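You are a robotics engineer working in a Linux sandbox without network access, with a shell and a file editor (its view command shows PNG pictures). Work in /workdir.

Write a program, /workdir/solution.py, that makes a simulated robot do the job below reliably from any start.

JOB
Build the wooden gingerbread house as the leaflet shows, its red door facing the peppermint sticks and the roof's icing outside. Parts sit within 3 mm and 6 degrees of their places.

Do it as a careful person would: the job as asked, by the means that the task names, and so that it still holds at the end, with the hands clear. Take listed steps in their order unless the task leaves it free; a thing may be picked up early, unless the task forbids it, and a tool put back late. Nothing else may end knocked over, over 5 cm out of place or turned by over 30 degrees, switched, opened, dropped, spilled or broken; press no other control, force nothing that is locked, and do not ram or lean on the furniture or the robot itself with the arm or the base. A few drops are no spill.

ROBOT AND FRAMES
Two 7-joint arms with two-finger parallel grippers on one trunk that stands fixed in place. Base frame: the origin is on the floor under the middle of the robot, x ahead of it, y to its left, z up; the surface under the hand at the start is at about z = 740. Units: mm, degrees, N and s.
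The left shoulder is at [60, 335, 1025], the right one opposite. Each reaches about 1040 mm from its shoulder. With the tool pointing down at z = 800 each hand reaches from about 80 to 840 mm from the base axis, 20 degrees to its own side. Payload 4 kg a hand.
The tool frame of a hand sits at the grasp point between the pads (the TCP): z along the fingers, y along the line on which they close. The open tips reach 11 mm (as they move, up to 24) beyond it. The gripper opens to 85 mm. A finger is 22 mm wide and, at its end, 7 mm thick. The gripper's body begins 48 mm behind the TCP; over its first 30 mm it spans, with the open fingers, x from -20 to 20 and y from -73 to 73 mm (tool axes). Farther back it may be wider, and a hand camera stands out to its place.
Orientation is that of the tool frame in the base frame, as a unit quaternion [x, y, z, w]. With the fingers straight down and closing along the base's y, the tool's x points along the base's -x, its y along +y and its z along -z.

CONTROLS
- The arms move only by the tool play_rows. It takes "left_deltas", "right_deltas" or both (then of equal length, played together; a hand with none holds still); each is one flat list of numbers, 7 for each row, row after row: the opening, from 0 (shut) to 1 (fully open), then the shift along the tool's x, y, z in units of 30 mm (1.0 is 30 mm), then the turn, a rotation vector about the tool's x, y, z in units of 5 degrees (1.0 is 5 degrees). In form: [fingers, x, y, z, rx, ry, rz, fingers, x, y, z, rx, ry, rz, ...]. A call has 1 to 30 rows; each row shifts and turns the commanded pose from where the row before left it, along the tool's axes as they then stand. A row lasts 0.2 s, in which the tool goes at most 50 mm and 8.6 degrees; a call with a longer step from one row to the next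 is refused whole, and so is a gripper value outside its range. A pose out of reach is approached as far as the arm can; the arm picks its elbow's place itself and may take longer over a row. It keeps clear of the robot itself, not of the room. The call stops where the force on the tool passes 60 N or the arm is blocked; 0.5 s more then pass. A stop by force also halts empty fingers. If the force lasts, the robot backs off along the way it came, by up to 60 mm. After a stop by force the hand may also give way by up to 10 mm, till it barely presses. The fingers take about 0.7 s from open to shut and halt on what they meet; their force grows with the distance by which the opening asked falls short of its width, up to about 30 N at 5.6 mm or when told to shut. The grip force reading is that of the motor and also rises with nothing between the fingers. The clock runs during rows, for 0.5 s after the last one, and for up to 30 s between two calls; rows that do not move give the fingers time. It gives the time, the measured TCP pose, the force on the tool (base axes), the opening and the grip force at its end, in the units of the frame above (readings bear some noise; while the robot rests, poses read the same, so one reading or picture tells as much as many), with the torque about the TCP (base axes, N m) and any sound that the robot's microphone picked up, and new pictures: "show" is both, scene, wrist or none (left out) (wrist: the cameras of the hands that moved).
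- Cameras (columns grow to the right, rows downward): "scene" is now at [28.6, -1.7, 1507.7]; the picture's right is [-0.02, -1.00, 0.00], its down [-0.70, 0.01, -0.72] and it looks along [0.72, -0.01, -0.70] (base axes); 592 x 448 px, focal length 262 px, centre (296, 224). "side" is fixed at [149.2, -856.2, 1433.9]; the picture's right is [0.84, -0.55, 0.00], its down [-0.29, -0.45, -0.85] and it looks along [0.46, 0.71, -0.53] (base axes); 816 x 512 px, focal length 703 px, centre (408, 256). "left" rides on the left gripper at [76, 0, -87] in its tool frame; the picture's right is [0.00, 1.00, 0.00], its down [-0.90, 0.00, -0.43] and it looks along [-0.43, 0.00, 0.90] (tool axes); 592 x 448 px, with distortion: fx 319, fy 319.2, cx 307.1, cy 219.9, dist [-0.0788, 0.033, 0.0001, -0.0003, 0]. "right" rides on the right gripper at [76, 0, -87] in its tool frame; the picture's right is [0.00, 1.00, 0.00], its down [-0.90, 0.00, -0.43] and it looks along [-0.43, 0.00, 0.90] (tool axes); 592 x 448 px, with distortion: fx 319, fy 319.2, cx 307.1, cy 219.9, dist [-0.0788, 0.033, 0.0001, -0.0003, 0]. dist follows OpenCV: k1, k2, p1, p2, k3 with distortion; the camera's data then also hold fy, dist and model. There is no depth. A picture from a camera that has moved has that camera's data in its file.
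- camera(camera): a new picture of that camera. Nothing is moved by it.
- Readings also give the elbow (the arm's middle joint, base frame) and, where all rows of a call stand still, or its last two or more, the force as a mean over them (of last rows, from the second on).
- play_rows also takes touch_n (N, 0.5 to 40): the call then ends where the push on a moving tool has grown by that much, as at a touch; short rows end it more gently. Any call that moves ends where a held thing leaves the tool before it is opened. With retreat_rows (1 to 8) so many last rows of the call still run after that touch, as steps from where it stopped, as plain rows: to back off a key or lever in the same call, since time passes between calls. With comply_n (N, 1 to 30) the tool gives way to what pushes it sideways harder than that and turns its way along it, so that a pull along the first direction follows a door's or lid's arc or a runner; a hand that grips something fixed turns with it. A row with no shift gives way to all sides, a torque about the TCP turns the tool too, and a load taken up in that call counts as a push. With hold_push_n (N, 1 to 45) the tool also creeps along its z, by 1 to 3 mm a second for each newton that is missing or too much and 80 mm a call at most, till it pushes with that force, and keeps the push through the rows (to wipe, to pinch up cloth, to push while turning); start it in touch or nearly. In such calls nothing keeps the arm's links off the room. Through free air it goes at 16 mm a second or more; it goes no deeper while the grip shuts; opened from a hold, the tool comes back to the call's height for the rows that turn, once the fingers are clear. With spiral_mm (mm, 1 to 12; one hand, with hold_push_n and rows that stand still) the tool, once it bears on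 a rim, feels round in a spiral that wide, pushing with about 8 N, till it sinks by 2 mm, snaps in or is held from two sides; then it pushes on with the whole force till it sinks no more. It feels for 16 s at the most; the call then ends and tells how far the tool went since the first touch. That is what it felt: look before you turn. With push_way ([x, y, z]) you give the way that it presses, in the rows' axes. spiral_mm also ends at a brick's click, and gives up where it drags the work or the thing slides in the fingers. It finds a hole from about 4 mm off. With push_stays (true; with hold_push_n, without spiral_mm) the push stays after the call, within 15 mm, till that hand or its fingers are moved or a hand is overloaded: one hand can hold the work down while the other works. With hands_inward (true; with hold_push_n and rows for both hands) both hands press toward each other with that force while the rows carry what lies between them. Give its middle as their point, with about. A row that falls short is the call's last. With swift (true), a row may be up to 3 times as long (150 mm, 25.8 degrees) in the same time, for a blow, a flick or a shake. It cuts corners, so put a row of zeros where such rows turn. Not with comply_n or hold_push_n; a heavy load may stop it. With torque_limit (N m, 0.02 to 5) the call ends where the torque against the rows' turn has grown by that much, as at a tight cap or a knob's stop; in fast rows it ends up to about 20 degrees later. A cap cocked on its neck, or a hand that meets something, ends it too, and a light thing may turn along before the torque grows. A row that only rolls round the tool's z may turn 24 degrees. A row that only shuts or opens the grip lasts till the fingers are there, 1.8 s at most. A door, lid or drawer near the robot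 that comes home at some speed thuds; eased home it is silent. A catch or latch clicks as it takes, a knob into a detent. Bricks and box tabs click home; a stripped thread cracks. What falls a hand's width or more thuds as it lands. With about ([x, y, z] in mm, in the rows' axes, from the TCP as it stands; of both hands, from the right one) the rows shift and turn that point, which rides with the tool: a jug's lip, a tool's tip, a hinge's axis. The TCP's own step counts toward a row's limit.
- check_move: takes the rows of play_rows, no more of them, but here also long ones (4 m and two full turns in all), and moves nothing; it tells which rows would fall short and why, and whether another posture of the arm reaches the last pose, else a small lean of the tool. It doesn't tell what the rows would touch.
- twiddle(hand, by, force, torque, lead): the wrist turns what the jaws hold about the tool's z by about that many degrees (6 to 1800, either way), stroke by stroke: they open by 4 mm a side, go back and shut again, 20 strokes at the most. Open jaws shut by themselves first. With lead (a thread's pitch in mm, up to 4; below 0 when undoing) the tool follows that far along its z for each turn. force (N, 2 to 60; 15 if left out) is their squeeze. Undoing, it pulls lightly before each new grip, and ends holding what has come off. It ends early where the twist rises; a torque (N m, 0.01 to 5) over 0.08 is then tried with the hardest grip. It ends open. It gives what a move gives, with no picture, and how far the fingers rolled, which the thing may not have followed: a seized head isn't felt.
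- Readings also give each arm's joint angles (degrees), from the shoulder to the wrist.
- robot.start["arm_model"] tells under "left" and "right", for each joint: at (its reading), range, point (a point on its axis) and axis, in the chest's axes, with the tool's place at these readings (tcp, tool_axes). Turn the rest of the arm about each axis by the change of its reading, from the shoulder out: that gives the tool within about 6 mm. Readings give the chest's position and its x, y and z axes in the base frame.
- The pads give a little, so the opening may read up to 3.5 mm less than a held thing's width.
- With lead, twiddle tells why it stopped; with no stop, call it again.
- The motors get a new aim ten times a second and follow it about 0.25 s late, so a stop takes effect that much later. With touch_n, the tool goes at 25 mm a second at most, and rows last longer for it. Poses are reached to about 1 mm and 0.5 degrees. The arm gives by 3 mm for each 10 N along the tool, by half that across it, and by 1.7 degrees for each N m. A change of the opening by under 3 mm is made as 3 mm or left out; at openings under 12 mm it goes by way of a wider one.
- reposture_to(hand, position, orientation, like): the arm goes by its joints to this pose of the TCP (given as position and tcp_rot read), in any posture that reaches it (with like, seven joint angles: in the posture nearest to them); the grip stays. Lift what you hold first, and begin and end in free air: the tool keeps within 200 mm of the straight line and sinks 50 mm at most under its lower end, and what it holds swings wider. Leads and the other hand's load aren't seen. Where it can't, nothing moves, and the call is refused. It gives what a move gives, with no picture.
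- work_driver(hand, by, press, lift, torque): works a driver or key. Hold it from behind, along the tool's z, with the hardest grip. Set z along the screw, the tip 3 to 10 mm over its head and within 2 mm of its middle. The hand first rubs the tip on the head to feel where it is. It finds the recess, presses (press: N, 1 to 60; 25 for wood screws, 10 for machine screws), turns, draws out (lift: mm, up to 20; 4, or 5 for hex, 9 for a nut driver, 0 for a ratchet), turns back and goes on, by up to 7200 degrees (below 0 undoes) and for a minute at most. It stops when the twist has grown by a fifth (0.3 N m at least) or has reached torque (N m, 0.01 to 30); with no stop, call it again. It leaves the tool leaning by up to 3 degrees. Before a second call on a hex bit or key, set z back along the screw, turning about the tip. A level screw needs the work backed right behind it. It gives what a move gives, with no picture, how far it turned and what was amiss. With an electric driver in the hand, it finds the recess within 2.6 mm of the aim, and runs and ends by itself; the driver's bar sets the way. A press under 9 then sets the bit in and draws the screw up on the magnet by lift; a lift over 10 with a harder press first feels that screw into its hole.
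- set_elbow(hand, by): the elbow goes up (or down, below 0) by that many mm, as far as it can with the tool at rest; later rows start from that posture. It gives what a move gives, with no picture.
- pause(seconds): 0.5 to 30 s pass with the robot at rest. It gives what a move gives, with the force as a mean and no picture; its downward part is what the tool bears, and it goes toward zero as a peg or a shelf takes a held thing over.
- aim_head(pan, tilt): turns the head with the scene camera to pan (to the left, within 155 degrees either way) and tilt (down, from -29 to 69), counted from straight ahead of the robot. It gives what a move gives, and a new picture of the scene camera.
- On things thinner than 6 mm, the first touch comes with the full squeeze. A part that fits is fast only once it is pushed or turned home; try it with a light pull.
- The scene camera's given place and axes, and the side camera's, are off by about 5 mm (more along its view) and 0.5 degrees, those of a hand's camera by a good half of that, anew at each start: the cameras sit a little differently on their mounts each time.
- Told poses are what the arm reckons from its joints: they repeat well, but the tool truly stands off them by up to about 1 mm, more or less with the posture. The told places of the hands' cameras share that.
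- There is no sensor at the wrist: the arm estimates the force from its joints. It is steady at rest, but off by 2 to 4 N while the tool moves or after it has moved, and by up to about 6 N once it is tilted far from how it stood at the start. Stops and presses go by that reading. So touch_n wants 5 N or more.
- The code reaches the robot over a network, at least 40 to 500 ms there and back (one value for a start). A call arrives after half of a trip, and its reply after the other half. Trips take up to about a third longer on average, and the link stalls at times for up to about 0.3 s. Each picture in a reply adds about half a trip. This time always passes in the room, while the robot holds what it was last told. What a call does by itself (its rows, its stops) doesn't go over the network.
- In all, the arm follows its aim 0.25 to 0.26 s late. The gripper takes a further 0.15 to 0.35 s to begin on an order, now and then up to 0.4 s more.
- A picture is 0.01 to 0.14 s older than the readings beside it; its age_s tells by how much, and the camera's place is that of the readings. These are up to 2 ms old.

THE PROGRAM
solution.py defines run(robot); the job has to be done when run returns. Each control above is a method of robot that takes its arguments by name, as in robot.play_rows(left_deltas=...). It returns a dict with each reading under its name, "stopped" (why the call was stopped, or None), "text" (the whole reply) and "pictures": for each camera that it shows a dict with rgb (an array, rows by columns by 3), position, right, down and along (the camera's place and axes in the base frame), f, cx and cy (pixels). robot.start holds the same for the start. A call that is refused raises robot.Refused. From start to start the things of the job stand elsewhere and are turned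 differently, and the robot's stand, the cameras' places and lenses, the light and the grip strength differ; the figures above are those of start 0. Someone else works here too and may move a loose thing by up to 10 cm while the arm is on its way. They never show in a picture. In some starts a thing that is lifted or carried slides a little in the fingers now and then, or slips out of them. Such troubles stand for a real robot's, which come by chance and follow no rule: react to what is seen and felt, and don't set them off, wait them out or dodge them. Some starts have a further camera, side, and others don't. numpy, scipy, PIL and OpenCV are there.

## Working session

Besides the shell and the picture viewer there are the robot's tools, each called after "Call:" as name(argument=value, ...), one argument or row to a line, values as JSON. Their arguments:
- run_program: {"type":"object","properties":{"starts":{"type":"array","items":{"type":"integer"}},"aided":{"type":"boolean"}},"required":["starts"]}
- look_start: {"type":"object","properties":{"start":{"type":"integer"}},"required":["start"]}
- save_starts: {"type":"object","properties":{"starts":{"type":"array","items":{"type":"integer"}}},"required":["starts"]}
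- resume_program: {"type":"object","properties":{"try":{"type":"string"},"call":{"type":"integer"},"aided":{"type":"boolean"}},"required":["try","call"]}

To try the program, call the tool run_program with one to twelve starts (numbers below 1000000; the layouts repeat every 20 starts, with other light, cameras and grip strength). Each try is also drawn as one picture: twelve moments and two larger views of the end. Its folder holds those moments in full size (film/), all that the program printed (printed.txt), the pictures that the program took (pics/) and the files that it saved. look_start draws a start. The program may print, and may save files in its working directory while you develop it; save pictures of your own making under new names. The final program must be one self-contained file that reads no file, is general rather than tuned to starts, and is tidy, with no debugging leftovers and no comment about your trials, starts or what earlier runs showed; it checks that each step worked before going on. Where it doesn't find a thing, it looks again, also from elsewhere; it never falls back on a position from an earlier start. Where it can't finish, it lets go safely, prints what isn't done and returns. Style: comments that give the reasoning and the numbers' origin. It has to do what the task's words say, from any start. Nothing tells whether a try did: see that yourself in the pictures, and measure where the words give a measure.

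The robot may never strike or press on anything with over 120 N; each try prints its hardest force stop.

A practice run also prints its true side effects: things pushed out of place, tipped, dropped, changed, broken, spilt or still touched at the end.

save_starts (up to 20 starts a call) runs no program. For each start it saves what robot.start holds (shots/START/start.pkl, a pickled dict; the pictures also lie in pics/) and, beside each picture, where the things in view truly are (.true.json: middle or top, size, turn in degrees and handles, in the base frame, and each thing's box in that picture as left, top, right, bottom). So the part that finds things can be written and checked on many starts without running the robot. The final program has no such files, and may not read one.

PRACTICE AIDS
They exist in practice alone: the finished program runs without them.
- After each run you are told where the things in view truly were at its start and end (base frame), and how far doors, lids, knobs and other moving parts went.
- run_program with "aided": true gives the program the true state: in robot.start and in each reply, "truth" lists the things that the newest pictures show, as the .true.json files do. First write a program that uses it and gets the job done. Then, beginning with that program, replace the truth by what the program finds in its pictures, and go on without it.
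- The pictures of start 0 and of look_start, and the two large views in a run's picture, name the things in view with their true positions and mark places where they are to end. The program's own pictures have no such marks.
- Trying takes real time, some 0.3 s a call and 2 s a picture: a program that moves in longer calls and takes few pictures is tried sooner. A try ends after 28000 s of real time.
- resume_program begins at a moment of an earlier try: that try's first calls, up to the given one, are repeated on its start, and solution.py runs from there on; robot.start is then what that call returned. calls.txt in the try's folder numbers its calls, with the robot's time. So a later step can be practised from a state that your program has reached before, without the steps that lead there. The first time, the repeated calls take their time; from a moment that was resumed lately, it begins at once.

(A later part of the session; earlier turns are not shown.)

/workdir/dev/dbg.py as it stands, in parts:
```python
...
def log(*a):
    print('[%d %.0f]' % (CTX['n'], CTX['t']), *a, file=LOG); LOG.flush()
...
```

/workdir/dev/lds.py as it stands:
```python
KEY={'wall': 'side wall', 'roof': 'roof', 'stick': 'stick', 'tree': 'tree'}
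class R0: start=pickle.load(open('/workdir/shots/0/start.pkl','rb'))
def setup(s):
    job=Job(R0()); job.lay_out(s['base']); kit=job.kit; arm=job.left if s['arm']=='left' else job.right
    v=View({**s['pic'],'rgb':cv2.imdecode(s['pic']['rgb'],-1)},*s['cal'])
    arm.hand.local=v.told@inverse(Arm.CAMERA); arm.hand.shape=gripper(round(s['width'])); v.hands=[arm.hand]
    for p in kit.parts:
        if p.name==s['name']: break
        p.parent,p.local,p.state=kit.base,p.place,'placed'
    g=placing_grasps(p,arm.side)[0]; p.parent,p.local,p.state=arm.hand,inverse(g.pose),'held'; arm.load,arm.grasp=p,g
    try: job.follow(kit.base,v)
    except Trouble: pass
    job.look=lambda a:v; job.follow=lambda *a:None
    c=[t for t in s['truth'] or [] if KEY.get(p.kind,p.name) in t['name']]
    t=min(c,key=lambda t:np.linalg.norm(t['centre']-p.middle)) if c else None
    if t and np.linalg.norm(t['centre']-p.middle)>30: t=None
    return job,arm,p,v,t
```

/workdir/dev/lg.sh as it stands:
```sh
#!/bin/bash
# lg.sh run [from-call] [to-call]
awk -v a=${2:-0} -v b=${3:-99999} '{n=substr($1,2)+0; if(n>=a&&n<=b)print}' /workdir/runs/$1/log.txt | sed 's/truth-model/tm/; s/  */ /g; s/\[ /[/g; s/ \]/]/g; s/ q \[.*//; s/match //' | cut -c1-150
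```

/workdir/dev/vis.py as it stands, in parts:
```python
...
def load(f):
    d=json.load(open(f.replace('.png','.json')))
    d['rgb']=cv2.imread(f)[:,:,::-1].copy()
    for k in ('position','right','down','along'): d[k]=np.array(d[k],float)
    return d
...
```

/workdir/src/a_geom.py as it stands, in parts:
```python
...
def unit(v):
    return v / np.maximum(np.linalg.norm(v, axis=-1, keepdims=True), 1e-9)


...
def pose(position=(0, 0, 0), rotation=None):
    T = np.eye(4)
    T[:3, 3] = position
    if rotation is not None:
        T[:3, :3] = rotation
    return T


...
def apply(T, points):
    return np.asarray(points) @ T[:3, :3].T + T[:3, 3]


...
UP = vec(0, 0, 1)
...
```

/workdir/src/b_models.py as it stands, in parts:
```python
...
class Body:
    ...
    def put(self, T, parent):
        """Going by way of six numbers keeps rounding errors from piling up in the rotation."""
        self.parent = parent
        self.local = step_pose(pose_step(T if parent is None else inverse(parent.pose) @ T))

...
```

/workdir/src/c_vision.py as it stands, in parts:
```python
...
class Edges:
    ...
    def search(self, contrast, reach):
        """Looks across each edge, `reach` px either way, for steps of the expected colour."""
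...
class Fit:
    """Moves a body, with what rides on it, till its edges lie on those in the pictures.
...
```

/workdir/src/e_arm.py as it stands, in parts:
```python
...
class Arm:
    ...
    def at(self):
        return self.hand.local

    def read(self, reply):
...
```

```bash
cd /workdir && dev/lg.sh 034_start161 101 240 | grep -v "^\[[0-9]* [0-9]*\] move left at" | cut -c1-135 | head -90; echo; dev/lg.sh 034_start164 223 262 | cut -c1-135 | head -60
```

```text
[101 142] move left 8 TOUCH at [384.03 -1.45 913.63] err [0.22 -1.2 26.67] 0.09 w 6.0
[103 145] move left 8 TOUCH at [384.22 -2.05 913.33] err [0.42 -1.8 26.37] 0.10 w 6.0
[105 148] move left 8 TOUCH at [384.83 -1.46 913.43] err [1.02 -1.2 26.47] 0.09 w 6.0
[107 151] move left 8 TOUCH at [383.93 -1.45 913.23] err [0.12 -1.2 26.27] 0.33 w 6.0
[109 154] move left 8 TOUCH at [384.13 -1.25 913.33] err [0.32 -1. 26.37] 0.33 w 6.0
[111 157] move left 8 TOUCH at [384.43 -1.26 913.63] err [0.62 -1. 26.67] 0.18 w 6.0
[113 160] move left 8 TOUCH at [384.43 -1.56 913.33] err [0.62 -1.3 26.37] 0.09 w 6.0
[115 164] move left 8 TOUCH at [384.63 -1.86 913.53] err [0.82 -1.6 26.57] 0.19 w 6.0
[117 167] move left 8 TOUCH at [384.13 -1.55 913.83] err [0.32 -1.3 26.87] 0.31 w 6.0
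[119 170] move left 8 TOUCH at [384.44 -0.46 916.13] err [0.63 -0.2 29.17] 0.21 w 6.0
[121 173] move left 8 TOUCH at [384.54 -0.66 916.13] err [0.73 -0.4 29.17] 0.18 w 6.0
[123 176] move left 8 TOUCH at [384.14 -0.46 915.33] err [0.33 -0.2 28.37] 0.08 w 6.0
[125 179] move left 8 TOUCH at [384.93 -1.46 913.63] err [1.12 -1.2 26.67] 0.18 w 6.0
[127 182] move left 8 TOUCH at [384.13 -1.35 914.13] err [0.32 -1.1 27.17] 0.18 w 6.0
[129 185] move left 8 TOUCH at [383.94 -0.25 915.33] err [0.13 0. 28.37] 0.34 w 6.0
[131 188] move left 8 TOUCH at [384.14 -0.56 915.43] err [0.33 -0.3 28.47] 0.34 w 6.0
[133 191] move left 8 TOUCH at [384.03 -1.15 913.13] err [0.22 -0.9 26.17] 0.14 w 6.0
[135 194] move left 8 TOUCH at [383.63 -1.75 912.43] err [-0.18 -1.49 25.47] 0.33 w 6.0
[137 198] move left 8 TOUCH at [384.93 -1.16 911.13] err [1.12 -0.9 24.17] 0.19 w 6.0
[139 201] move left 8 TOUCH at [384.74 -0.46 910.23] err [0.93 -0.2 23.27] 0.34 w 6.0
[141 204] move left 8 TOUCH at [385.43 -1.06 909.23] err [-0.18 -0.8 22.27] 0.08 w 6.0
[143 207] move left 8 TOUCH at [385.64 0.33 913.73] err [0.93 -0.97 26.77] 0.18 w 6.0
[145 210] move left 8 TOUCH at [384.65 0.84 912.83] err [1.74 -0.46 25.87] 0.26 w 6.0
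[147 213] move left 8 TOUCH at [383.64 -0.45 912.63] err [1.63 -0.2 25.67] 0.19 w 6.0
[149 216] move left 8 TOUCH at [383.14 -0.65 912.43] err [0.23 1.17 25.47] 0.22 w 6.0
[151 220] move left 8 TOUCH at [384.12 -2.55 905.43] err [-0.59 -0.73 18.47] 0.33 w 6.0
[155 223] verify left door gable
[155 223] fit door gable 0.59 n 165 [0.01 1.23 3.58 2.12 0.19 0.04] tm [-0.33 -9.13 6.09] yaw -90.0 tilt 63
[167 240] fit door gable 0.22 n 1243 [-0.52 1.03 3.27 0.47 0.11 0.36] tm [0.2 -8.93 6.4] yaw -90.0 tilt 63
[167 240] look_closely door gable
[167 240] best door gable 0.22 n 1191 at [381.81 0.89 829.83] tilt 0 tm [0.19 -8.89 6.17] yaw -90.0 tilt 63
[167 240] best door gable 0.85 n 1220 at [381.73 -7.83 835.17] tilt 63 tm [0.27 -0.17 0.83] yaw -90.0 tilt 63
[167 240] best door gable 0.85 n 1219 at [381.72 -7.82 835.2] tilt 63 tm [0.28 -0.18 0.8] yaw -90.0 tilt 63
[167 240] -> look_closely True
[167 240] -> verify False
[167 240] inspect
[179 260] fit snow base 0.99 n 423 [-0.22 0.27 -0.54 -0. 0. -0.05] tm [0.38 -0.15 0.21] yaw -90.0 tilt 0
[179 260] verify left window gable
[179 260] fit window gable 0.89 n 1312 [0.52 -0.26 -0.02 -0.04 -0.17 -0.09] tm [-0.12 0.31 1.21] yaw -90.0 tilt 0
[179 260] -> verify True
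[179 260] -> inspect True
[179 260] fetch door gable
[181 265] loose_grasps right door gable
[183 270] move right at [382.4 19. 918.87] err [-0.68 1.02 -0.02] 0.21 w 24.4
[185 271] fit door gable 0.86 n 263 [0.06 -1.15 -0.09 0.07 -0.01 -0.03] tm [0.21 0.97 0.89] yaw -90.0 tilt 63
[185 271] GRASP w 6/24 tip [-0. 15. 49.] yaw -90 lean [-12. -0.] 
[185 271] take right door gable
[186 272] move right at [382.89 15.4 913.61] err [-0.27 -0.28 -0.33] 0.53 w 24.4
[187 274] move right 10 at [383.49 7.8 879.71] err [0.27 -0.53 -0.01] 0.27 w 24.0
[188 275] move right 10 at [383.19 6.7 870.21] err [-0.05 0.47 0.27] 0.16 w 24.0
[189 276] move right at [383.09 6.6 870.31] err [-0.1 -0.1 0.1] 0.43 w 6.0
[190 279] move right at [383.39 17. 919.31] err [0.36 0.26 0.04] 0.00 w 6.0
[190 279] hand_over right
[193 285] move right at [347.39 -28.5 908.31] err [0.17 0.69 0.03] 0.29 w 6.0
[199 294] best door gable 0.75 n 229 at [349.56 0.71 884.08] tilt 36 tm [-0.56 -1.71 -0.08] yaw 90.0 tilt 37
[202 297] fit door gable 0.75 n 374 [0.06 0.33 -0.94 1.87 0.07 0.04] tm [-0.5 -0.89 0.48] yaw 90.0 tilt 37
[202 297] fit door gable 0.83 n 275 [-0.22 -0.03 0.92 0.03 0. 0.05] tm [-0.45 -0.15 1.08] yaw 90.0 tilt 37
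[202 297] GRASP w 6/32 tip [0. 0. 74.] yaw 270 lean [-38. 0.] placing
[202 297] take left door gable
[204 300] move left 10 at [348.26 32.78 926.44] err [0.16 -0.04 0.02] 0.17 w 32.0
[205 301] move left 10 at [347.52 26.89 918.34] err [-0.56 0.19 -0.17] 0.32 w 32.0
[207 303] move right at [347.39 -28.72 908.26] err [-0.2 0.1 -0.1] 0.26 w 24.0
[208 305] move right at [347.69 -44.72 928.26] err [0.37 -0.91 0.07] 0.11 w 24.0
[209 306] move right at [346.79 -74.72 968.06] err [-0.7 0.23 -0.02] 0.00 w 24.0
[213 308] measure_hold left
[213 308] fit door gable 0.70 n 275 [-0.03 -0.2 0.71 0.12 -0.76 -0.27] tm [-0.05 0.39 0.67] yaw 90.0 tilt 37
[215 315] move right at [427.74 -310.32 1012.88] err [-0.64 -0.21 -0.37] 0.18 w 24.0
[216 316] insert left door gable
[220 323] fit snow base 1.00 n 333 [0.2 -0.01 0.53 -0. -0. 0.04] tm [0.18 -0.14 -0.32] yaw -90.0 tilt 0
[222 325] look_at_load left
[224 326] fit door gable 0.86 n 133 [0.29 -0. 1.34 -0. 0.05 -0.04] tm [-0.48 -2.53 -0.45] yaw -90.0 tilt 3
[224 326] fit door gable 0.94 n 132 [0.41 -0.01 2.87 0.04 1.96 -0.03] tm [-0.49 -1.28 1.08] yaw -90.0 tilt 3
[224 326] fit door gable 0.96 n 135 [0.4 -0.02 1.02 0.01 1.69 -0.06] tm [-0.46 -1.35 3.23] yaw -90.0 tilt 3
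[224 326] fit door gable 0.98 n 135 [0.4 -0.02 -2.57 0. 1.49 -0.07] tm [-0.46 -1.37 3.64] yaw -90.0 tilt 3
[224 326] fit door gable 0.98 n 135 [0.38 -0.02 -6.22 -0.01 1.33 -0.09] tm [-0.44 -1.41 3.99] yaw -90.0 tilt 3
[224 326] fit door gable 0.95 n 137 [0.41 -0.04 -9.73 -0.03 1.12 -0.09] tm [-0.45 -1.47 4.48] yaw -90.0 tilt 3
[224 326] fit snow base 1.00 n 327 [0.21 0.06 0.28 -0. -0. 0.02] tm [-0.02 -0.2 -0.59] yaw -90.0 tilt 0
[224 326] -> look_at_load 5.410180200001719
[225 328] move left 8 at [383.24 0.41 893.56] err [-0.57 0.09 -0.16] 0.27 w 6.0
[226 329] move left 8 TOUCH at [384.34 0. 885.56] err [0.52 -0.31 17.25] 0.27 w 6.0
[228 332] move left 8 at [384.04 0.2 893.36] err [0.23 -0.12 -0.36] 0.67 w 6.0
[229 333] move left 8 TOUCH at [384.14 0.31 885.66] err [0.32 -0.01 17.35] 0.27 w 6.0
[231 336] move left 8 at [385.84 0.19 893.26] err [0.23 -0.13 -0.46] 0.27 w 6.0
[232 338] move left 8 TOUCH at [385.14 0.3 885.86] err [-0.48 -0.02 17.55] 0.57 w 6.0
[234 340] move left 8 at [385.06 1.99 893.36] err [0.34 0.12 -0.36] 0.35 w 6.0
[235 342] move left 8 TOUCH at [384.15 1.21 874.76] err [-0.57 -0.66 6.45] 0.27 w 6.0
[239 346] verify left door gable
[239 346] fit door gable 0.89 n 175 [0.23 0.73 -0.89 0.35 -0.11 0.12] tm [0.26 0.04 1.3] yaw -90.0 tilt 0
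[239 346] -> verify True
[239 346] inspect

[223 326] move right at [512.66 -227.77 857.95] err [0.1 -0.2 0.3] 0.00 w 6.0
[223 326] lay_roof right left roof panel
[225 332] move right at [450.46 35.13 989.05] err [0.71 -0.16 0.08] 0.52 w 6.0
[227 333] fit snow base 0.75 n 371 [-0.2 -0.17 -0. -0. 0. 0.01] tm [1.63 0.66 -0.87] yaw -90.0 tilt 0
[227 333] fit snow base 0.75 n 371 [-0.2 -0.17 -0. -0. 0. 0.01] tm [1.63 0.66 -0.87] yaw -90.0 tilt 0
[227 333] fit snow base 0.75 n 371 [-0.2 -0.17 -0. -0. 0. 0.01] tm [1.63 0.66 -0.87] yaw -90.0 tilt 0
[228 336] move right at [449.04 35.3 945.91] err [-0.52 0.17 0.13] 0.20 w 6.0
[228 336] look_at_load right
[230 337] fit left roof panel 0.75 n 91 [-0.5 0.07 -2.18 -0.05 0.22 0.1] tm [2.14 2.47 -5.51] yaw 179.0 tilt 15
[230 337] fit left roof panel 0.77 n 99 [-0.39 0.08 -1.09 -0.05 1.35 0.08] tm [1.54 2.1 -4.04] yaw 179.0 tilt 15
[230 337] fit left roof panel 0.82 n 99 [-0.16 0.11 -0.42 -0.08 0.09 0.02] tm [1.84 1.1 0.04] yaw 179.0 tilt 15
[230 337] fit left roof panel 0.72 n 108 [0.05 0.14 -1.93 -0.05 1.64 -0.05] tm [0.73 0.37 3.03] yaw 179.0 tilt 15
[230 337] fit left roof panel 0.71 n 104 [0.02 0.14 -1.36 -0.1 0.98 -0.08] tm [1.07 -0.69 7.22] yaw 179.0 tilt 15
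[230 337] fit left roof panel 0.55 n 106 [-0.02 0.12 -3.23 -0.08 0.66 -0.05] tm [1.26 -1.24 9.15] yaw 179.0 tilt 15
[230 337] fit snow base 0.79 n 383 [0.09 -0.11 -0.02 -0. 0. -0.03] tm [1.54 0.77 -0.86] yaw -90.0 tilt 0
[230 337] -> look_at_load 3.542014543801997
[231 339] move right 6 at [449.41 39.05 929.79] err [-0.44 -0.28 -0.14] 0.23 w 6.0
[232 341] move right 5 TOUCH at [449.81 42.15 922.29] err [-0.04 -2.23 11.24] 0.42 w 6.0
[233 342] move right at [449.41 41.45 921.69] err [-0.4 -0.7 -0.6] 0.43 w 24.0
[234 345] move right at [450.41 13.05 920.09] err [0.65 -0.22 0.73] 0.41 w 24.0
[235 346] move right at [450.61 9.85 930.49] err [0.15 -0.34 -0.22] 0.00 w 24.0
[236 348] move right at [450.81 9.65 980.49] err [0.2 -0.2 0.] 0.00 w 24.0
[238 349] verify right left roof panel
[238 349] fit left roof panel 0.97 n 592 [-0.22 2.23 -0.54 -0.42 -0.32 0.26] tm [1.23 0.41 0.27] yaw -180.0 tilt 50
[240 352] move right at [428.77 32.17 940.92] err [0.08 0.14 0.37] 0.57 w 84.8
[244 358] move right at [427.28 34.11 940.26] err [-0.26 0.92 -0.28] 0.18 w 84.8
[248 363] move right at [426.85 31.34 941.34] err [0.46 -0.7 0.79] 0.26 w 84.8
[250 364] fit left roof panel 0.94 n 2502 [-0.51 2.58 0.01 -0.37 -0.42 0.26] tm [0.88 0.65 -0.31] yaw -180.0 tilt 50
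[250 364] look_closely left roof panel
[250 364] best left roof panel 0.94 n 2520 at [430.12 32.35 865.31] tilt 50 tm [0.88 0.65 -0.31] yaw -180.0 tilt 50
[250 364] best left roof panel 0.94 n 2521 at [430.12 32.35 865.31] tilt 50 tm [0.88 0.65 -0.31] yaw -180.0 tilt 50
[250 364] best left roof panel 0.94 n 2521 at [430.12 32.35 865.31] tilt 50 tm [0.88 0.65 -0.31] yaw -180.0 tilt 50
[250 364] -> look_closely True
[250 364] -> verify False
[250 364] inspect
[252 374] move right at [313.15 -1.26 940.16] err [-0.36 -0.5 -0.5] 0.27 w 84.8
[256 380] move right at [398.04 34.87 961.42] err [0.57 0.11 -0.31] 0.20 w 84.8
[260 385] move right at [481.6 -1.19 941.29] err [0.17 -0.43 0.63] 0.14 w 84.8
[262 386] fit snow base 1.00 n 484 [0.31 -0.44 -0.51 -0. 0. 0.06] tm [1.24 1.21 -0.35] yaw -90.0 tilt 0
[262 386] verify right window gable
[262 386] fit window gable 0.95 n 349 [0.69 1.16 -0.1 0.08 0.61 -0.02] tm [1.53 0.09 0.78] yaw -90.0 tilt 1
[262 386] -> verify True
[262 386] verify right door gable
[262 386] fit door gable 0.88 n 455 [-0.56 -0.22 0.11 -0. -0.61 -0.01] tm [1.28 1.41 0.54] yaw -90.0 tilt 0
[262 386] -> verify True
[262 386] verify right right wall
[262 386] fit right wall 0.13 n 38 [-0.25 0.5 -0.12 -0.31 -0.11 -0.14] tm [0.76 0.97 0.77] yaw 180.0 tilt 0
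```

```bash
cd /workdir && cat > dev/t54.py <<'EOF'
import glob, re, collections, numpy as np
out = collections.defaultdict(list)
for f in sorted(glob.glob('runs/0[23]*/log.txt')):
    L = open(f).read().split('\n')
    for i, l in enumerate(L):
        if re.search(r'\] look_at_load', l):
            fits = [re.search(r'fit (.*) match ([\d.]+) n (\d+) \[(.*?)\] (truth-model \[(.*?)\])?', x) for x in L[i+1:i+7]]
            if not all(fits) or any('snow' in m.group(1) for m in fits): continue
            m = [float(x.group(2)) for x in fits]; n = [int(x.group(3)) for x in fits]
            kind = fits[0].group(1).split()[-1]
            out[kind].append((max(m), m[0], n[0], f.split('/')[1], l.split()[0], fits[0].group(6)))
for k, v in out.items():
    v.sort()
    print(k, len(v), np.percentile([x[0] for x in v], [5, 25, 50, 95]).round(2))
    for x in v[:6]: print('    ', x)
EOF
python dev/t54.py
```

```text
gable 95 [0.8  0.95 0.97 1.  ]
     (0.54, 0.36, 135, '034_start161', '[78', ' -0.5   16.74 -20.71')
     (0.6, 0.58, 227, '031_start157', '[125', ' 0.01  0.46 -0.23')
     (0.66, 0.35, 111, '031_start151', '[55', ' -0.58  14.01 -21.37')
     (0.71, 0.71, 201, '031_start157', '[90', '-0.32 -0.43 -0.19')
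     (0.76, 0.43, 102, '031_start151', '[174', ' -0.42 -13.77 -22.72')
     (0.82, 0.82, 167, '021_start34', '[55', '-0.24 -0.89  0.89')
wall 90 [0.6  0.64 0.68 0.79]
     (0.57, 0.49, 84, '034_start162', '[101', '-0.48 -0.02  1.51')
     (0.58, 0.58, 66, '023_start71', '[124', '-0.76  0.1  -0.18')
     (0.58, 0.58, 69, '021_start35', '[228', '-0.66 -0.06  0.85')
     (0.59, 0.53, 66, '027_start133', '[320', ' 0.04 -0.37 -0.13')
     (0.6, 0.48, 65, '027_start126', '[327', '4.81 0.4  5.19')
     (0.61, 0.55, 67, '027_start122', '[101', '-0.14  0.04  0.85')
panel 100 [0.53 0.69 0.8  0.92]
     (0.5, 0.5, 101, '023_start74', '[177', '-0.26  0.08  0.06')
     (0.51, 0.5, 115, '031_start146', '[223', '-0.71  0.53  0.58')
     (0.52, 0.52, 100, '020_start37', '[161', '0.16 1.02 0.42')
     (0.53, 0.5, 206, '023_start75', '[160', '-0.11  0.06  0.59')
     (0.53, 0.53, 106, '023_start70', '[160', '-0.23  1.25  0.35')
     (0.53, 0.53, 107, '027_start122', '[349', ' 0.11 -0.05  0.4 ')
chimney 49 [0.5  0.56 0.58 0.61]
     (0.42, 0.09, 134, '034_start160', '[356', '-0.22  1.95 -5.65')
     (0.46, 0.46, 136, '034_start163', '[343', ' 0.06 -0.04  1.5 ')
     (0.5, 0.38, 136, '034_start164', '[418', ' 0.83  1.67 -0.53')
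     (0.5, 0.5, 117, '021_start33', '[506', '0.   0.53 0.64')
     (0.5, 0.5, 120, '023_start71', '[222', '-1.19  0.19  0.18')
     (0.51, 0.49, 130, '031_start140', '[487', '0.25 0.24 0.58')
stick 91 [0.72 0.75 0.79 0.84]
     (0.68, 0.68, 154, '034_start160', '[499', ' 0.94 -0.2   2.73')
     (0.7, 0.69, 143, '031_start149', '[519', '-1.11 -0.87  1.91')
     (0.7, 0.69, 143, '033_start149', '[519', '-1.11 -0.87  1.91')
     (0.71, 0.71, 156, '031_start157', '[551', ' 0.1  -0.28 -1.79')
     (0.72, 0.72, 152, '023_start73', '[267', '-0.12  0.17  0.29')
     (0.73, 0.72, 155, '034_start165', '[319', '-0.42  0.95  0.33')
tree 90 [0.86 0.94 0.97 1.  ]
     (0.76, 0.75, 81, '027_start126', '[698', '-0.07 -0.07  0.65')
     (0.77, 0.77, 75, '031_start157', '[639', '-0.2  -0.03 -0.23')
     (0.82, 0.82, 28, '027_start133', '[487', '-0.39  0.14  0.21')
     (0.83, 0.83, 42, '034_start161', '[550', ' 0.91 -1.01  1.91')
     (0.86, 0.86, 37, '029_start128', '[2323', '0.08 0.44 0.91')
     (0.86, 0.86, 81, '027_start126', '[671', '-1.17  0.62 -0.01')
gumdrop 129 [0.44 0.53 0.65 0.86]
     (0.39, 0.39, 51, '031_start157', '[692', '-1.22 -0.69 -0.21')
     (0.42, 0.4, 47, '026_start119', '[373', '-1.42  1.48  0.23')
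     (0.42, 0.41, 59, '026_start115', '[382', '-0.62  0.77  2.31')
     (0.42, 0.42, 48, '031_start143', '[999', '-0.59 -0.36  0.92')
     (0.43, 0.43, 47, '027_start125', '[724', '0.04 0.2  0.79')
     (0.44, 0.42, 50, '026_start103', '[386', '-0.15  0.02  1.11')
```

```bash
cd /workdir && sed -n 215,390p src/c_vision.py
```

```text
    pattern = tint_first(np.log(colour[owner >= 0]))
    blur = 0.4 * step * view.focal[0] / np.linalg.norm(T[:3, 3] - view.pose[:3, 3])
    image = tint_first(np.log(cv2.GaussianBlur(view.rgb, (0, 0), blur) + 10))
    grid = np.stack(np.meshgrid(*(np.arange(0, n, 4.0) for n in view.size)), -1)
    free = (cast(view, grid.reshape(-1, 2), view.hands)[1] < 0).reshape(grid.shape[:2]).astype(np.float32)
    offsets = np.arange(-span, span + 0.1, step)
    offsets = np.array([(x, y, 0) for x in offsets for y in offsets])
    best = -1.0
    for yaw in turns:
        at = view.project(apply(T @ turn(z=yaw), points) + offsets[:, None])
        weight = (view.shows(at) * view.sample(at / 4, free))[..., None]
        total = weight.sum(1, keepdims=True) + 1
        seen = view.sample(at, image)
        seen, expected = (c - (c * weight).sum(1, keepdims=True) / total for c in (seen, pattern))
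        likeness = (weight * seen * expected).sum((1, 2)) / np.sqrt(
            (weight * seen ** 2).sum((1, 2)) * (weight * expected ** 2).sum((1, 2)) + 1e-6)
        likeness *= np.minimum(1, total[:, 0, 0] / (0.45 * len(points)))
        if likeness.max() > best:
            best = likeness.max()
            body.put(pose(offsets[likeness.argmax()]) @ T @ turn(z=yaw), None)
    return best


class Evidence:
    """How much likelier each pixel of a view is under each of a part's paints than under the known scene."""

    def __init__(self, view, part, scene):
        self.view = view
        grid = np.stack(np.meshgrid(*(np.arange(0, n, 2.0) for n in view.size)), -1)
        expected = cast(view, grid.reshape(-1, 2), scene + view.hands)
        depth, _, paint, colour = (column.reshape(grid.shape[:2] + column.shape[1:]) for column in expected)
        mute = np.isin(paint, (PAINT['hand'], PAINT['room']))
        self.depth = np.where(cv2.dilate(mute.astype(np.uint8), np.ones((5, 5))), 0, depth)
        rgb = view.rgb[::2, ::2]
        # The known scene gets the benefit of a few pixels' doubt, and any pixel may be some unknown thing.
        known = np.max([self.likelihood(rgb, np.roll(colour, (a, b), (0, 1)), 0.05)
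                        for a in (-1, 0, 1) for b in (-1, 0, 1)], 0)
        known = np.maximum(known, -3)
        # A stick's white sides take on the tint of what is near; it is then known by its stripes.
        least = -2.5
        if part.kind == 'stick':
            unexpected = self.stripiness(rgb) - cv2.dilate(self.stripiness(colour), np.ones((3, 3)))
            least = np.clip(unexpected / 0.012 - 2.5, least, 2)
        self.gains = np.zeros((len(PAINTS), *known.shape), np.float32)
        for number in np.unique(part.shape.skin[2]):
            gain = np.maximum(self.likelihood(rgb, 0.9 * COLOURS[number], 0.08) - known, least)
            self.gains[number] = cv2.GaussianBlur(gain, (0, 0), 0.6)

    @staticmethod
    def stripiness(rgb):
        redness = np.log((rgb[..., 0] + 30) / (rgb[..., 1] + 30))
        return cv2.GaussianBlur(abs(redness - cv2.GaussianBlur(redness, (0, 0), 1.5)), (0, 0), 1)

    @staticmethod
    def likelihood(rgb, colour, spread):
        """As a logarithm. Tint keeps within `spread` but for the grain, and may deepen in shadow,
        where the light has come by way of like faces; brightness rises by some 50 % or falls by more."""
        size = np.linalg.norm(rgb, axis=-1) + 1
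        light = np.log(size / np.linalg.norm(colour, axis=-1) / 0.75)
        deepened = colour ** (1 + 0.7 * np.clip(-light, 0, 1)[..., None])
        tint = np.minimum(*(np.linalg.norm(unit(rgb) - unit(c), axis=-1) for c in (colour, deepened)))
        return -0.5 * ((tint / (spread + 2 / size)) ** 2 + (light / np.where(light > 0, 0.55, 0.75)) ** 2)

    def gain(self, points, paints, normals=None):
        """The gain at these points, 0 where they would be hidden; with normals, weighted by the pixels they cover."""
        pixels = self.view.project(points)
        column, row = np.moveaxis(np.clip(pixels / 2 + 0.5, 0, self.view.size // 2 - 1).astype(int), -1, 0)
        way = self.view.pose[:3, 3] - points
        distance = np.sqrt(np.einsum('...i,...i', way, way))
        gain = (self.view.shows(pixels) & (distance < self.depth[row, column] + 3)) * self.gains[paints, row, column]
        if normals is None:
            return gain
        facing = np.maximum(np.einsum('...i,...i', way, normals), 0) / distance
        return gain * facing * (300 / np.maximum(distance, 100)) ** 2


class Search:
    """Looks in some views for a part that may lie anyhow among some points (`cells`):
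    poses climb at random toward covering the most evidence."""

    def __init__(self, part, views, scene, cells):
        self.shape, self.cells, self.random = part.shape, cells, np.random.default_rng(part.troubles)
        self.evidence = [Evidence(view, part, scene) for view in views]
        # How far it is to the nearest thing, in steps of 5 mm; a part that isn't held rests on something.
        self.corner = cells.min(0) - self.shape.radius
        ticks = (np.arange(low, high, 5) for low, high in zip(self.corner, cells.max(0) + self.shape.radius))
        grid = np.stack(np.meshgrid(*ticks, indexing='ij'), -1)
        self.room = np.full(grid.shape[:3], 0.0 if part.state == 'held' else 60.0)
        for body in scene if part.state != 'held' else ():
            local = apply(inverse(body.pose), grid)
            near = ((local > body.shape.low - 60) & (local < body.shape.high + 60)).all(-1)
            self.room[near] = np.minimum(self.room[near], body.shape.heights(local[near]))

    def scores(self, middles, turns, count):
        points, normals, paints = (column[:count] for column in self.shape.skin)
        matrices = turns.as_matrix().transpose(0, 2, 1)
        points, normals = (points - self.shape.middle) @ matrices + middles[:, None], normals @ matrices
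        score = np.mean([evidence.gain(points, paints, normals).mean(1) for evidence in self.evidence], 0)
        steps = np.clip((points - self.corner) / 5 + 0.5, 0, np.array(self.room.shape) - 1).astype(int)
        room = self.room[tuple(np.moveaxis(steps, -1, 0))]
        amiss = np.maximum(abs(room.min(1)) - 6, 0) / 30 + 3 * (room < -3).mean(1)
        return score - (abs(score) + 0.02) * np.minimum(amiss, 2)

    def climb(self, middles, turns, keep, count, stride, swing):
        """Climbs from the best `keep` poses, judged by `count` points; gives them back with their scores."""
        best = self.scores(middles, turns, count)
        order = np.argsort(-best)[:keep]
        middles, turns, best = middles[order], turns[order], best[order]
        for _ in range(24):
            scale = self.random.uniform(0.2, 1, (len(best), 1))
            moved = middles + scale * self.random.normal(0, stride * self.shape.radius, middles.shape)
            swung = Rotation.from_rotvec(scale * self.random.normal(0, swing, middles.shape), degrees=True) * turns
            tried = self.scores(moved, swung, count)
            better = tried > best
            middles[better], turns[better], best[better] = moved[better], swung[better], tried[better]
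        return middles, turns, best

    def poses(self):
        """Likely poses of the part, the best first."""
        paints = np.unique(self.shape.skin[2])
        votes = sum(np.max([evidence.gain(self.cells, paint) for paint in paints], 0) for evidence in self.evidence)
        votes = np.maximum(votes, 0.01) ** 3
        middles = self.cells[self.random.choice(len(votes), 6000, p=votes / votes.sum())]
        # Half of the poses start flat on a side or an edge, as most things come to lie.
        yaws = Rotation.from_euler('z', self.random.uniform(0, 360, 3000), degrees=True)
        flat = yaws * Rotation.create_group('O')[self.random.integers(24, size=3000)]
        turns = Rotation.concatenate([flat, Rotation.random(3000, random_state=self.random)])
        # Ever fewer poses are judged ever more finely.
        for stage in ((1500, 60, 0.2, 30), (600, 120, 0.15, 20), (150, 250, 0.08, 10), (30, 500, 0.04, 5)):
            middles, turns, best = self.climb(middles, turns, *stage)
        # Parts look much alike when turned over or round, so the best pose is tried in all those ways, and upright.
        first = best.argmax()
        over = Rotation.from_euler('zx', list(itertools.product(range(0, 360, 90), range(0, 360, 30))), degrees=True)
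        upright = Rotation.from_euler('z', range(0, 360, 30), degrees=True)
        turns = Rotation.concatenate([turns[first] * over, upright, turns])
        middles = np.vstack([np.tile(middles[first], (len(over) + len(upright), 1)), middles])
        for count, stride, swing in ((250, 0.2, 4), (250, 0.1, 3), (500, 0.04, 2)):
            middles, turns, best = self.climb(middles, turns, len(middles), count, stride, swing)
        return [pose(middles[k], turns[k].as_matrix()) @ pose(-self.shape.middle)
                for k in np.argsort(-best) if best[k] >= best.max() - 0.45 * abs(best.max())]


def best_fit(part, views, scene, guesses):
    """Fits the part from each guessed pose that is unlike those before, and leaves it where most edges match."""
    fits, tried = [], []
    pads = np.mgrid[-11:12:2, 0:1, -12:25:2].reshape(3, -1).T       # the plane midway between them
    for T in guesses:
        turns = (0, 180) if part.kind == 'stick' else part.turns
        if len(tried) < 25 and not any(mm < 12 and degrees < 15 for U in tried for yaw in turns
                                       for mm, degrees in [apart(T @ turn(z=yaw), U)]):
            tried.append(T)
            part.put(T, part.parent)
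            fit = Fit(part, views, scene, (3, 3, 3, 5, 5, 5), T @ pose(part.shape.middle), reaches=(10, 6, 3))
            # No two parts can fill the same room, and a held part must lie between the pads.
            skin = apply(part.pose, part.shape.skin[0][:400])
            inside = sum((body.shape.heights(apply(inverse(body.pose), skin)) < -1).mean()
                         for body in scene if isinstance(body, Part) and body is not part)
            is_possible = part.state != 'held' or part.shape.heights(apply(inverse(part.local), pads)).min() < 0
            # Where a part isn't, up to 0.45 of its edges are found by chance; a held one is known to be there.
            chance = 0.1 if part.state == 'held' else 0.45
            fits.append(((is_possible, fit.count * (fit.match - chance - 3 * inside)), fit, part.pose))
    _, fit, T = max(fits, key=lambda entry: entry[0])
    part.put(T, part.parent)
    return fit


def locate(part, views, scene, cells, guesses=()):
    """Puts the part where the views show it, among these points or at a guessed pose, and gives the fit."""
    others = [body for body in scene if body is not part]
    best_fit(part, views, others + [part], [*guesses, *Search(part, views, others, cells).poses()])
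    middle = pose(part.shape.middle * (0, 1, 1))
    flips = (turn(), turn(x=180), turn(y=180), turn(z=180))
    return best_fit(part, views, others + [part], [part.pose @ middle @ flip @ inverse(middle) for flip in flips])
```

```bash
cd /workdir && grep -l "look_at_load" dev/*.py; cat dev/mkload2.py; ls -la dev/*.pkl /tmp/*.pkl 2>/dev/null; cat dev/lib.py
```

```text
dev/dbg.py
dev/mkload.py
dev/mkload2.py
dev/t31.py
dev/t43.py
dev/t51.py
dev/t54.py
exec(open('/workdir/dev/lib.py').read())
import sys,re
# held parts just before they go in, from the record and the log: nominal grasp, truth from the picture
def nums(s): return np.array(s.replace('[','').replace(']','').split(),float)
out=[]
for d in sorted(glob.glob('/workdir/runs/0*/rec.pkl')):
    run=d.split('/')[-2]
    if run<'015': continue
    L=open(f'runs/{run}/log.txt').read().split('\n'); cal={}; base=None
    for l in L:
        m=re.search(r'MOUNT (\w+) (\[.*?\]) base (\[.*?\]) worst \S+ (\[.*?\])',l)
        if m:
            b=step_pose(nums(m[3]))
            if m[1]=='right': base=b
            cal[m[1]]=[step_pose(nums(m[2])),nums(m[4]),base@inverse(b) if apart(base,b)[0]<6 else np.eye(4)]
    if len(cal)<2: continue
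    R=records(run); handed=set()
    for i,l in enumerate(L):
        m=re.match(r'\[(\d+) \d+\] +(.*)',l)
        if not m: continue
        c,t=int(m[1]),m[2]
        if t.startswith('fetch'): handed.add(t[6:])
        if t.startswith('hand_over'): handed.add(name)
        if t.startswith(('insert','lay_roof')): name=t.split(' ',2)[2]
        if t.startswith('look_at_load') and name not in handed and c+2<len(R) and R[c+2][0]=='camera':
            a='left' if 'left' in t else 'right'; r=R[c+2][2]; last=R[c+1][2]; pic=r['pictures'][a]
            if not r.get('truth'): continue
            out.append(dict(run=run,call=c+2,name=name,arm=a,pic={**pic,'rgb':cv2.imencode('.png',pic['rgb'])[1]},cal=cal[a],width=last[a+'_grip_width'],base=base,truth=r['truth']))
    if run=='025_start99':
        for n in (189,192,201,211):
            pic=loadpic(f'runs/024_start99/pics/{n}_right.png')
            out.append(dict(run='024_start99',call=n,name='right roof panel',arm='right',pic={**pic,'rgb':cv2.imencode('.png',pic['rgb'])[1]},cal=cal['right'],width=6.1,base=base,truth=None))
pickle.dump(out,open('/tmp/loads.pkl','wb')); print(len(out))
-rw-r--r-- 1 agent agent  13330119 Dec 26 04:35 /tmp/h1.pkl
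-rw-r--r-- 1 agent agent  13604597 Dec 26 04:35 /tmp/h2.pkl
-rw-r--r-- 1 agent agent    402509 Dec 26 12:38 /tmp/hyp0.pkl
-rw-r--r-- 1 agent agent    402605 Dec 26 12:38 /tmp/hyp1.pkl
-rw-r--r-- 1 agent agent    385784 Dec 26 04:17 /tmp/light_009_start0.pkl
-rw-r--r-- 1 agent agent    385804 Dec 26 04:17 /tmp/light_009_start15.pkl
-rw-r--r-- 1 agent agent    346334 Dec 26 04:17 /tmp/light_009_start16.pkl
-rw-r--r-- 1 agent agent    346393 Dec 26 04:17 /tmp/light_009_start19.pkl
-rw-r--r-- 1 agent agent     28678 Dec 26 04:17 /tmp/light_011_start20.pkl
-rw-r--r-- 1 agent agent     36320 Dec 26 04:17 /tmp/light_011_start39.pkl
-rw-r--r-- 1 agent agent   1444597 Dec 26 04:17 /tmp/light_012_start39.pkl
-rw-r--r-- 1 agent agent    935701 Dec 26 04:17 /tmp/light_013_start21.pkl
-rw-r--r-- 1 agent agent    264633 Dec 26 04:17 /tmp/light_013_start22.pkl
-rw-r--r-- 1 agent agent    915767 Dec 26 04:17 /tmp/light_013_start24.pkl
-rw-r--r-- 1 agent agent   1248733 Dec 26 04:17 /tmp/light_013_start25.pkl
-rw-r--r-- 1 agent agent    483679 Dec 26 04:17 /tmp/light_013_start26.pkl
-rw-r--r-- 1 agent agent   1290869 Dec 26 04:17 /tmp/light_013_start27.pkl
-rw-r--r-- 1 agent agent   1262211 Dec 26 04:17 /tmp/light_013_start28.pkl
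-rw-r--r-- 1 agent agent   1246250 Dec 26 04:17 /tmp/light_013_start29.pkl
-rw-r--r-- 1 agent agent   2409421 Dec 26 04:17 /tmp/light_014_start26.pkl
-rw-r--r-- 1 agent agent   2540883 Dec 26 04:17 /tmp/light_015_start40.pkl
-rw-r--r-- 1 agent agent   2722375 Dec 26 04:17 /tmp/light_015_start41.pkl
-rw-r--r-- 1 agent agent   1465304 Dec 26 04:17 /tmp/light_015_start42.pkl
-rw-r--r-- 1 agent agent   1439234 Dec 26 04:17 /tmp/light_015_start43.pkl
-rw-r--r-- 1 agent agent   2921277 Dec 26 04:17 /tmp/light_015_start44.pkl
-rw-r--r-- 1 agent agent   1344268 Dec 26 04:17 /tmp/light_015_start45.pkl
-rw-r--r-- 1 agent agent  26424966 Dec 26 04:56 /tmp/load0.pkl
-rw-r--r-- 1 agent agent  19849662 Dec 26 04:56 /tmp/load1.pkl
-rw-r--r-- 1 agent agent 202972968 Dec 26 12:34 /tmp/loads.pkl
-rw-r--r-- 1 agent agent  14392061 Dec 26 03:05 /tmp/smp_013_start21.pkl
-rw-r--r-- 1 agent agent   2399764 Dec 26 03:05 /tmp/smp_013_start22.pkl
-rw-r--r-- 1 agent agent  14392085 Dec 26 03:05 /tmp/smp_013_start24.pkl
-rw-r--r-- 1 agent agent  11993760 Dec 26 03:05 /tmp/smp_013_start25.pkl
-rw-r--r-- 1 agent agent  11993769 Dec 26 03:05 /tmp/smp_013_start27.pkl
-rw-r--r-- 1 agent agent  11993751 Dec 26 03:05 /tmp/smp_013_start28.pkl
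-rw-r--r-- 1 agent agent  11993769 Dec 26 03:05 /tmp/smp_013_start29.pkl
-rw-r--r-- 1 agent agent      5523 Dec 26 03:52 dev/found.pkl
-rw-r--r-- 1 agent agent      1508 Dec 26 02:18 dev/mounts.pkl
import glob,pickle,json,time
for f in sorted(glob.glob('/workdir/src/[a-y]_*.py')): exec(compile(open(f).read(),f,'exec'),globals())
np.set_printoptions(suppress=True, precision=2, linewidth=200)
def loadpic(f):
    d=json.load(open(f.replace('.png','.json'))); d['rgb']=cv2.imread(f)[:,:,::-1].copy(); return d
def draw(view, edges=(), sc=2, gamma=0.8, crop=None):
    im=(255*(np.clip(view.raw[:,:,::-1],0,255)/255.)**gamma).astype(np.uint8)
    im=cv2.resize(im,None,fx=sc,fy=sc,interpolation=cv2.INTER_CUBIC)
    for e in edges:
        if e.view is not view: continue
        for p,f,m in zip(e.pixels,e.found,e.merit):
            ok=((m>0)&(abs(f)<1)).any()
            cv2.circle(im,tuple(np.round(((p+.5)*sc-.5)*16).astype(int)),16,(0,255,0) if ok else (255,0,255),-1,cv2.LINE_AA,4)
    if crop: im=im[crop[1]*sc:crop[3]*sc,crop[0]*sc:crop[2]*sc]
    return im
def render(view, scene):
    u,v=np.meshgrid(np.arange(view.size[0]),np.arange(view.size[1]))
    d,o,p,c=cast(view,np.c_[u.ravel(),v.ravel()].astype(float),scene)
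    return c.reshape(*u.shape,3)[:,:,::-1].astype(np.uint8), o.reshape(u.shape)
def mont(ims,cols,out):
    h=max(i.shape[0] for i in ims); w=max(i.shape[1] for i in ims)
    ims=[cv2.copyMakeBorder(i,0,h-i.shape[0],0,w-i.shape[1],0) for i in ims]
    while len(ims)%cols: ims.append(np.zeros_like(ims[0]))
    cv2.imwrite(out,np.vstack([np.hstack(ims[r:r+cols]) for r in range(0,len(ims),cols)]))
def label(im,t):
    im=np.ascontiguousarray(im); cv2.putText(im,str(t),(4,14),0,0.5,(0,255,255),1); return im
def rectify(view,T,ur,vr,res=8,grid=10,gamma=0.7):
    """plane x=0 of T, y to the right (flipped if seen from -x), z up"""
    us=np.arange(ur[0],ur[1],1/res);vs=np.arange(vr[1],vr[0],-1/res)
    U,V=np.meshgrid(us,vs)
    q=view.project(apply(T,np.stack([0*U,U,V],-1))).astype(np.float32)
    im=cv2.remap(view.raw[:,:,::-1],q,None,cv2.INTER_CUBIC)
    im=(255*(np.clip(im,0,255)/255.)**gamma).astype(np.uint8)
    if grid:
        ov=im.copy()
        for a in np.arange(np.ceil(ur[0]/grid)*grid,ur[1],grid):
            x=int(round((a-ur[0])*res)); cv2.line(ov,(x,0),(x,im.shape[0]),(255,255,0),1)
            for o in (im,ov): cv2.putText(o,str(int(a)),(x+2,12),0,0.4,(0,255,255),1)
        for a in np.arange(np.ceil(vr[0]/grid)*grid,vr[1],grid):
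            y=int(round((vr[1]-a)*res)); cv2.line(ov,(0,y),(im.shape[1],y),(255,255,0),1)
            for o in (im,ov): cv2.putText(o,str(int(a)),(2,y-2),0,0.4,(0,255,255),1)
        im=cv2.addWeighted(im,0.75,ov,0.25,0)
    return im
def records(run):
    out=[]
    with open(f'/workdir/runs/{run}/rec.pkl','rb') as f:
        while True:
            try: n,kw,r=pickle.load(f)
            except EOFError: break
            if isinstance(r,dict) and r.get('pictures'):
                for p in r['pictures'].values(): p['rgb']=cv2.imdecode(p['rgb'],-1)
            out.append((n,kw,r))
    return out
def pictures(run):
    """list of dict(cam,pic,tool{left,right},width{},truth)"""
    out=[];last=None
    for i,(n,kw,r) in enumerate(records(run)):
        if not isinstance(r,dict): continue
        if 'left_position' in r: last=r
        if n!='start':
            for cam,p in (r.get('pictures') or {}).items():
                out.append(dict(call=i,cam=cam,pic=p,truth=r.get('truth'),tool={a:pose(last[a+'_position'],Rotation.from_quat(last[a+'_tcp_rot']).as_matrix()) for a in ('left','right')},width={a:last[a+'_grip_width'] for a in ('left','right')}))
    return out
```

```bash
cd /workdir && cat dev/t51.py; nproc; free -g | head -2; df -h /tmp /workdir | tail -2
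```

```text
exec(open('/workdir/dev/lib.py').read()); exec(open('/workdir/dev/lds.py').read())
import sys
k=int(sys.argv[1]); OUT=[]; FITS=[]
_f=Fit.__init__
def f2(s,body,*a,**kw):
    _f(s,body,*a,**kw)
    if isinstance(body,Part): FITS.append((s.match,s.count,s.step,s.information[2,2],s.information[4,4],body.pose))
Fit.__init__=f2
Job.follow=lambda *a,**k: None
for i,s in list(enumerate(pickle.load(open('/tmp/loads.pkl','rb'))))[k::2]:
    job,arm,p,v,t=setup(s); m0=p.middle; held=p.pose
    if t is None and s['truth']: continue
    c=t['centre'] if t else m0+(0,-4.7,-17.4)
    FITS.clear(); job.look_at_load(arm)
    OUT.append(dict(i=i,run=s['run'][:3]+s['run'][9:],call=s['call'],name=p.name,kind=p.kind,before=c-m0,tilt=t and t['tilt'],
        fits=[(m,n,st,a,b,c-apply(T,p.shape.middle)) for m,n,st,a,b,T in FITS]))
pickle.dump(OUT,open(f'/tmp/hyp{k}.pkl','wb'))
2
               total        used        free      shared  buff/cache   available
Mem:               3           0           3           0           0           3
/dev/vda        252G  9.4G   72G  12% /
/dev/vda        252G  9.4G   72G  12% /
```

```bash
cd /workdir && cat dev/lds.py && sed -i "s/if run<'015': continue/if run<'015' or run[:3] in ('025x','028','029','030','032','033'): continue/" dev/mkload2.py && time python dev/mkload2.py
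```

```text
KEY={'wall': 'side wall', 'roof': 'roof', 'stick': 'stick', 'tree': 'tree'}
class R0: start=pickle.load(open('/workdir/shots/0/start.pkl','rb'))
def setup(s):
    job=Job(R0()); job.lay_out(s['base']); kit=job.kit; arm=job.left if s['arm']=='left' else job.right
    v=View({**s['pic'],'rgb':cv2.imdecode(s['pic']['rgb'],-1)},*s['cal'])
    arm.hand.local=v.told@inverse(Arm.CAMERA); arm.hand.shape=gripper(round(s['width'])); v.hands=[arm.hand]
    for p in kit.parts:
        if p.name==s['name']: break
        p.parent,p.local,p.state=kit.base,p.place,'placed'
    g=placing_grasps(p,arm.side)[0]; p.parent,p.local,p.state=arm.hand,inverse(g.pose),'held'; arm.load,arm.grasp=p,g
    try: job.follow(kit.base,v)
    except Trouble: pass
    job.look=lambda a:v; job.follow=lambda *a:None
    c=[t for t in s['truth'] or [] if KEY.get(p.kind,p.name) in t['name']]
    t=min(c,key=lambda t:np.linalg.norm(t['centre']-p.middle)) if c else None
    if t and np.linalg.norm(t['centre']-p.middle)>30: t=None
    return job,arm,p,v,t
687
real	1m10.890s
user	0m59.433s
sys	0m4.015s
```

```bash
cd /workdir && cat > dev/t55.py <<'EOF'
exec(open('/workdir/dev/lib.py').read()); exec(open('/workdir/dev/lds.py').read())
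import sys
cv2.setNumThreads(1)
k=int(sys.argv[1]); OUT=[]
HYP=[(0,0,0.25),(0,0,1.5),(0,4,1),(0,8,1),(0,12,1),(0,16,1)]+[(a,21,1) for a in (-21,-14,-7,0,7,14,21)]
for i,s in list(enumerate(pickle.load(open('/tmp/loads.pkl','rb'))))[k::2]:
    job,arm,part,view,t=setup(s); m0=part.middle; held=part.pose
    if t is None and s['truth']: continue
    c=t['centre'] if t else m0+(0,-4.7,-17.4)
    across = arm.at[:3, 1]
    down = unit(np.cross(np.cross(across, -UP), across))
    frame = pose(apply(arm.at, (0, 0, 12)), np.c_[np.cross(across, down), across, down])
    fits=[]
    for aside,slide,swing in HYP:
        part.put(pose(frame[:3,:3]@(aside,0,slide))@held,arm.hand)
        swing = 0.25 if part.kind == 'gumdrop' else swing
        fit = Fit(part, [view], job.kit.bodies, (2 if slide>20 else 0.3, 0.3, 2, 0.3, swing, 0.3), frame)
        fits.append((fit.match,fit.count,fit.step,fit.information[2,2],fit.information[4,4],c-part.middle))
    OUT.append(dict(i=i,run=s['run'][:3]+s['run'][9:],call=s['call'],name=part.name,kind=part.kind,before=c-m0,tilt=t and t['tilt'],fits=fits))
pickle.dump(OUT,open(f'/tmp/hypb{k}.pkl','wb'))
EOF
export OMP_NUM_THREADS=1 OPENBLAS_NUM_THREADS=1; time (python dev/t55.py 0 & python dev/t55.py 1; wait)
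```

```text
real	3m3.914s
user	5m7.326s
sys	0m3.127s
```

```bash
cd /workdir && cat > dev/t56.py <<'EOF'
import pickle, numpy as np
np.set_printoptions(suppress=True, precision=1, linewidth=200)
O=sorted(pickle.load(open('/tmp/hypb0.pkl','rb'))+pickle.load(open('/tmp/hypb1.pkl','rb')),key=lambda o:o['i'])
HYP=[(0,0,0.25),(0,0,1.5),(0,4,1),(0,8,1),(0,12,1),(0,16,1)]+[(a,21,1) for a in (-21,-14,-7,0,7,14,21)]
def pick(o,n,extra):
    r=[]
    for (a,sl,sw),(m,c,st,i2,i4,e) in list(zip(HYP,o['fits']))[:n]:
        if o['kind']=='gumdrop': sw=.25
        proof=sl>0 or sw>1 and abs(st[4])<1.6
        r.append((m+min(i2,20)/100-0.08*proof-extra*(sl>20),(a,sl),m,e if m>0.5 else o['before']))
    return max(r,key=lambda x:x[0])
for extra in (0,0.1):
  print('extra',extra,len(O))
  for o in O:
    a,b=pick(o,6,0),pick(o,13,extra)
    if a[1]!=b[1] or np.linalg.norm(b[3])>5:
        print(o['run'],o['call'],o['name'],'true',o['before'],'| old',a[1],'%.2f %.2f'%(a[0],a[2]),a[3],'| new',b[1],'%.2f %.2f'%(b[0],b[2]),b[3])
EOF
python dev/t56.py
```

```text
extra 0 687
01831 126 left wall true [-0.5  0.1  1.7] | old (0, 0) 0.46 0.38 [-0.5  0.1  1.7] | new (-14, 21) 0.64 0.66 [-6.8  0.  18.1]
02599 298 left tree true [ -0.7   0.2 -14.3] | old (0, 12) 0.98 0.96 [-0.8  0.1  0.5] | new (-7, 21) 1.00 0.97 [-1.  -5.3  7.1]
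02499 201 right roof panel true [  0.   -4.7 -17.4] | old (0, 16) 0.66 0.54 [-0.1  0.   0. ] | new (0, 21) 0.67 0.55 [-0.3  0.1  0.4]
02499 211 right roof panel true [  0.   -4.7 -17.4] | old (0, 16) 0.66 0.54 [-0.1  0.  -0. ] | new (0, 21) 0.68 0.56 [-0.4  0.1  0.3]
026111 57 window gable true [  0.3  -0.1 -14.7] | old (0, 0) 1.00 0.97 [ 0.1 -0.4 -6.9] | new (0, 0) 1.00 0.97 [ 0.1 -0.4 -6.9]
031140 126 left wall true [ -0.5  -0.2 -17.4] | old (0, 16) 0.99 0.98 [-0.7 -0.1  1.6] | new (0, 21) 1.02 1.00 [ 0.  -0.1  1.1]
031151 57 window gable true [ -0.1  14.  -21.4] | old (0, 12) 0.60 0.63 [-0.3 12.1 -7.5] | new (-14, 21) 0.83 0.86 [-0.4  0.6 -0.1]
034160 126 left wall true [-0.2 -0.3  1. ] | old (0, 12) 0.58 0.65 [-0.  -0.2  9.7] | new (0, 12) 0.58 0.65 [-0.  -0.2  9.7]
034161 80 door gable true [  0.3  17.1 -20.7] | old (0, 16) 0.46 0.54 [-0.3 15.8 -1.3] | new (-14, 21) 0.81 0.83 [0.1 0.5 0.2]
034162 103 right wall true [-0.2 -0.4  1.2] | old (0, 0) 0.54 0.52 [-0.2 -0.1  0.9] | new (7, 21) 0.68 0.73 [ 7.4  0.1 21.1]
034163 80 door gable true [ -0.7   0.1 -19.2] | old (0, 16) 0.93 0.95 [-0.8  0.3 -1.1] | new (0, 21) 0.93 0.96 [-0.8  0.4  1.6]
extra 0.1 687
01831 126 left wall true [-0.5  0.1  1.7] | old (0, 0) 0.46 0.38 [-0.5  0.1  1.7] | new (-14, 21) 0.54 0.66 [-6.8  0.  18.1]
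026111 57 window gable true [  0.3  -0.1 -14.7] | old (0, 0) 1.00 0.97 [ 0.1 -0.4 -6.9] | new (0, 0) 1.00 0.97 [ 0.1 -0.4 -6.9]
031151 57 window gable true [ -0.1  14.  -21.4] | old (0, 12) 0.60 0.63 [-0.3 12.1 -7.5] | new (-14, 21) 0.73 0.86 [-0.4  0.6 -0.1]
034160 126 left wall true [-0.2 -0.3  1. ] | old (0, 12) 0.58 0.65 [-0.  -0.2  9.7] | new (0, 12) 0.58 0.65 [-0.  -0.2  9.7]
034161 80 door gable true [  0.3  17.1 -20.7] | old (0, 16) 0.46 0.54 [-0.3 15.8 -1.3] | new (-14, 21) 0.71 0.83 [0.1 0.5 0.2]
034162 103 right wall true [-0.2 -0.4  1.2] | old (0, 0) 0.54 0.52 [-0.2 -0.1  0.9] | new (7, 21) 0.58 0.73 [ 7.4  0.1 21.1]
```

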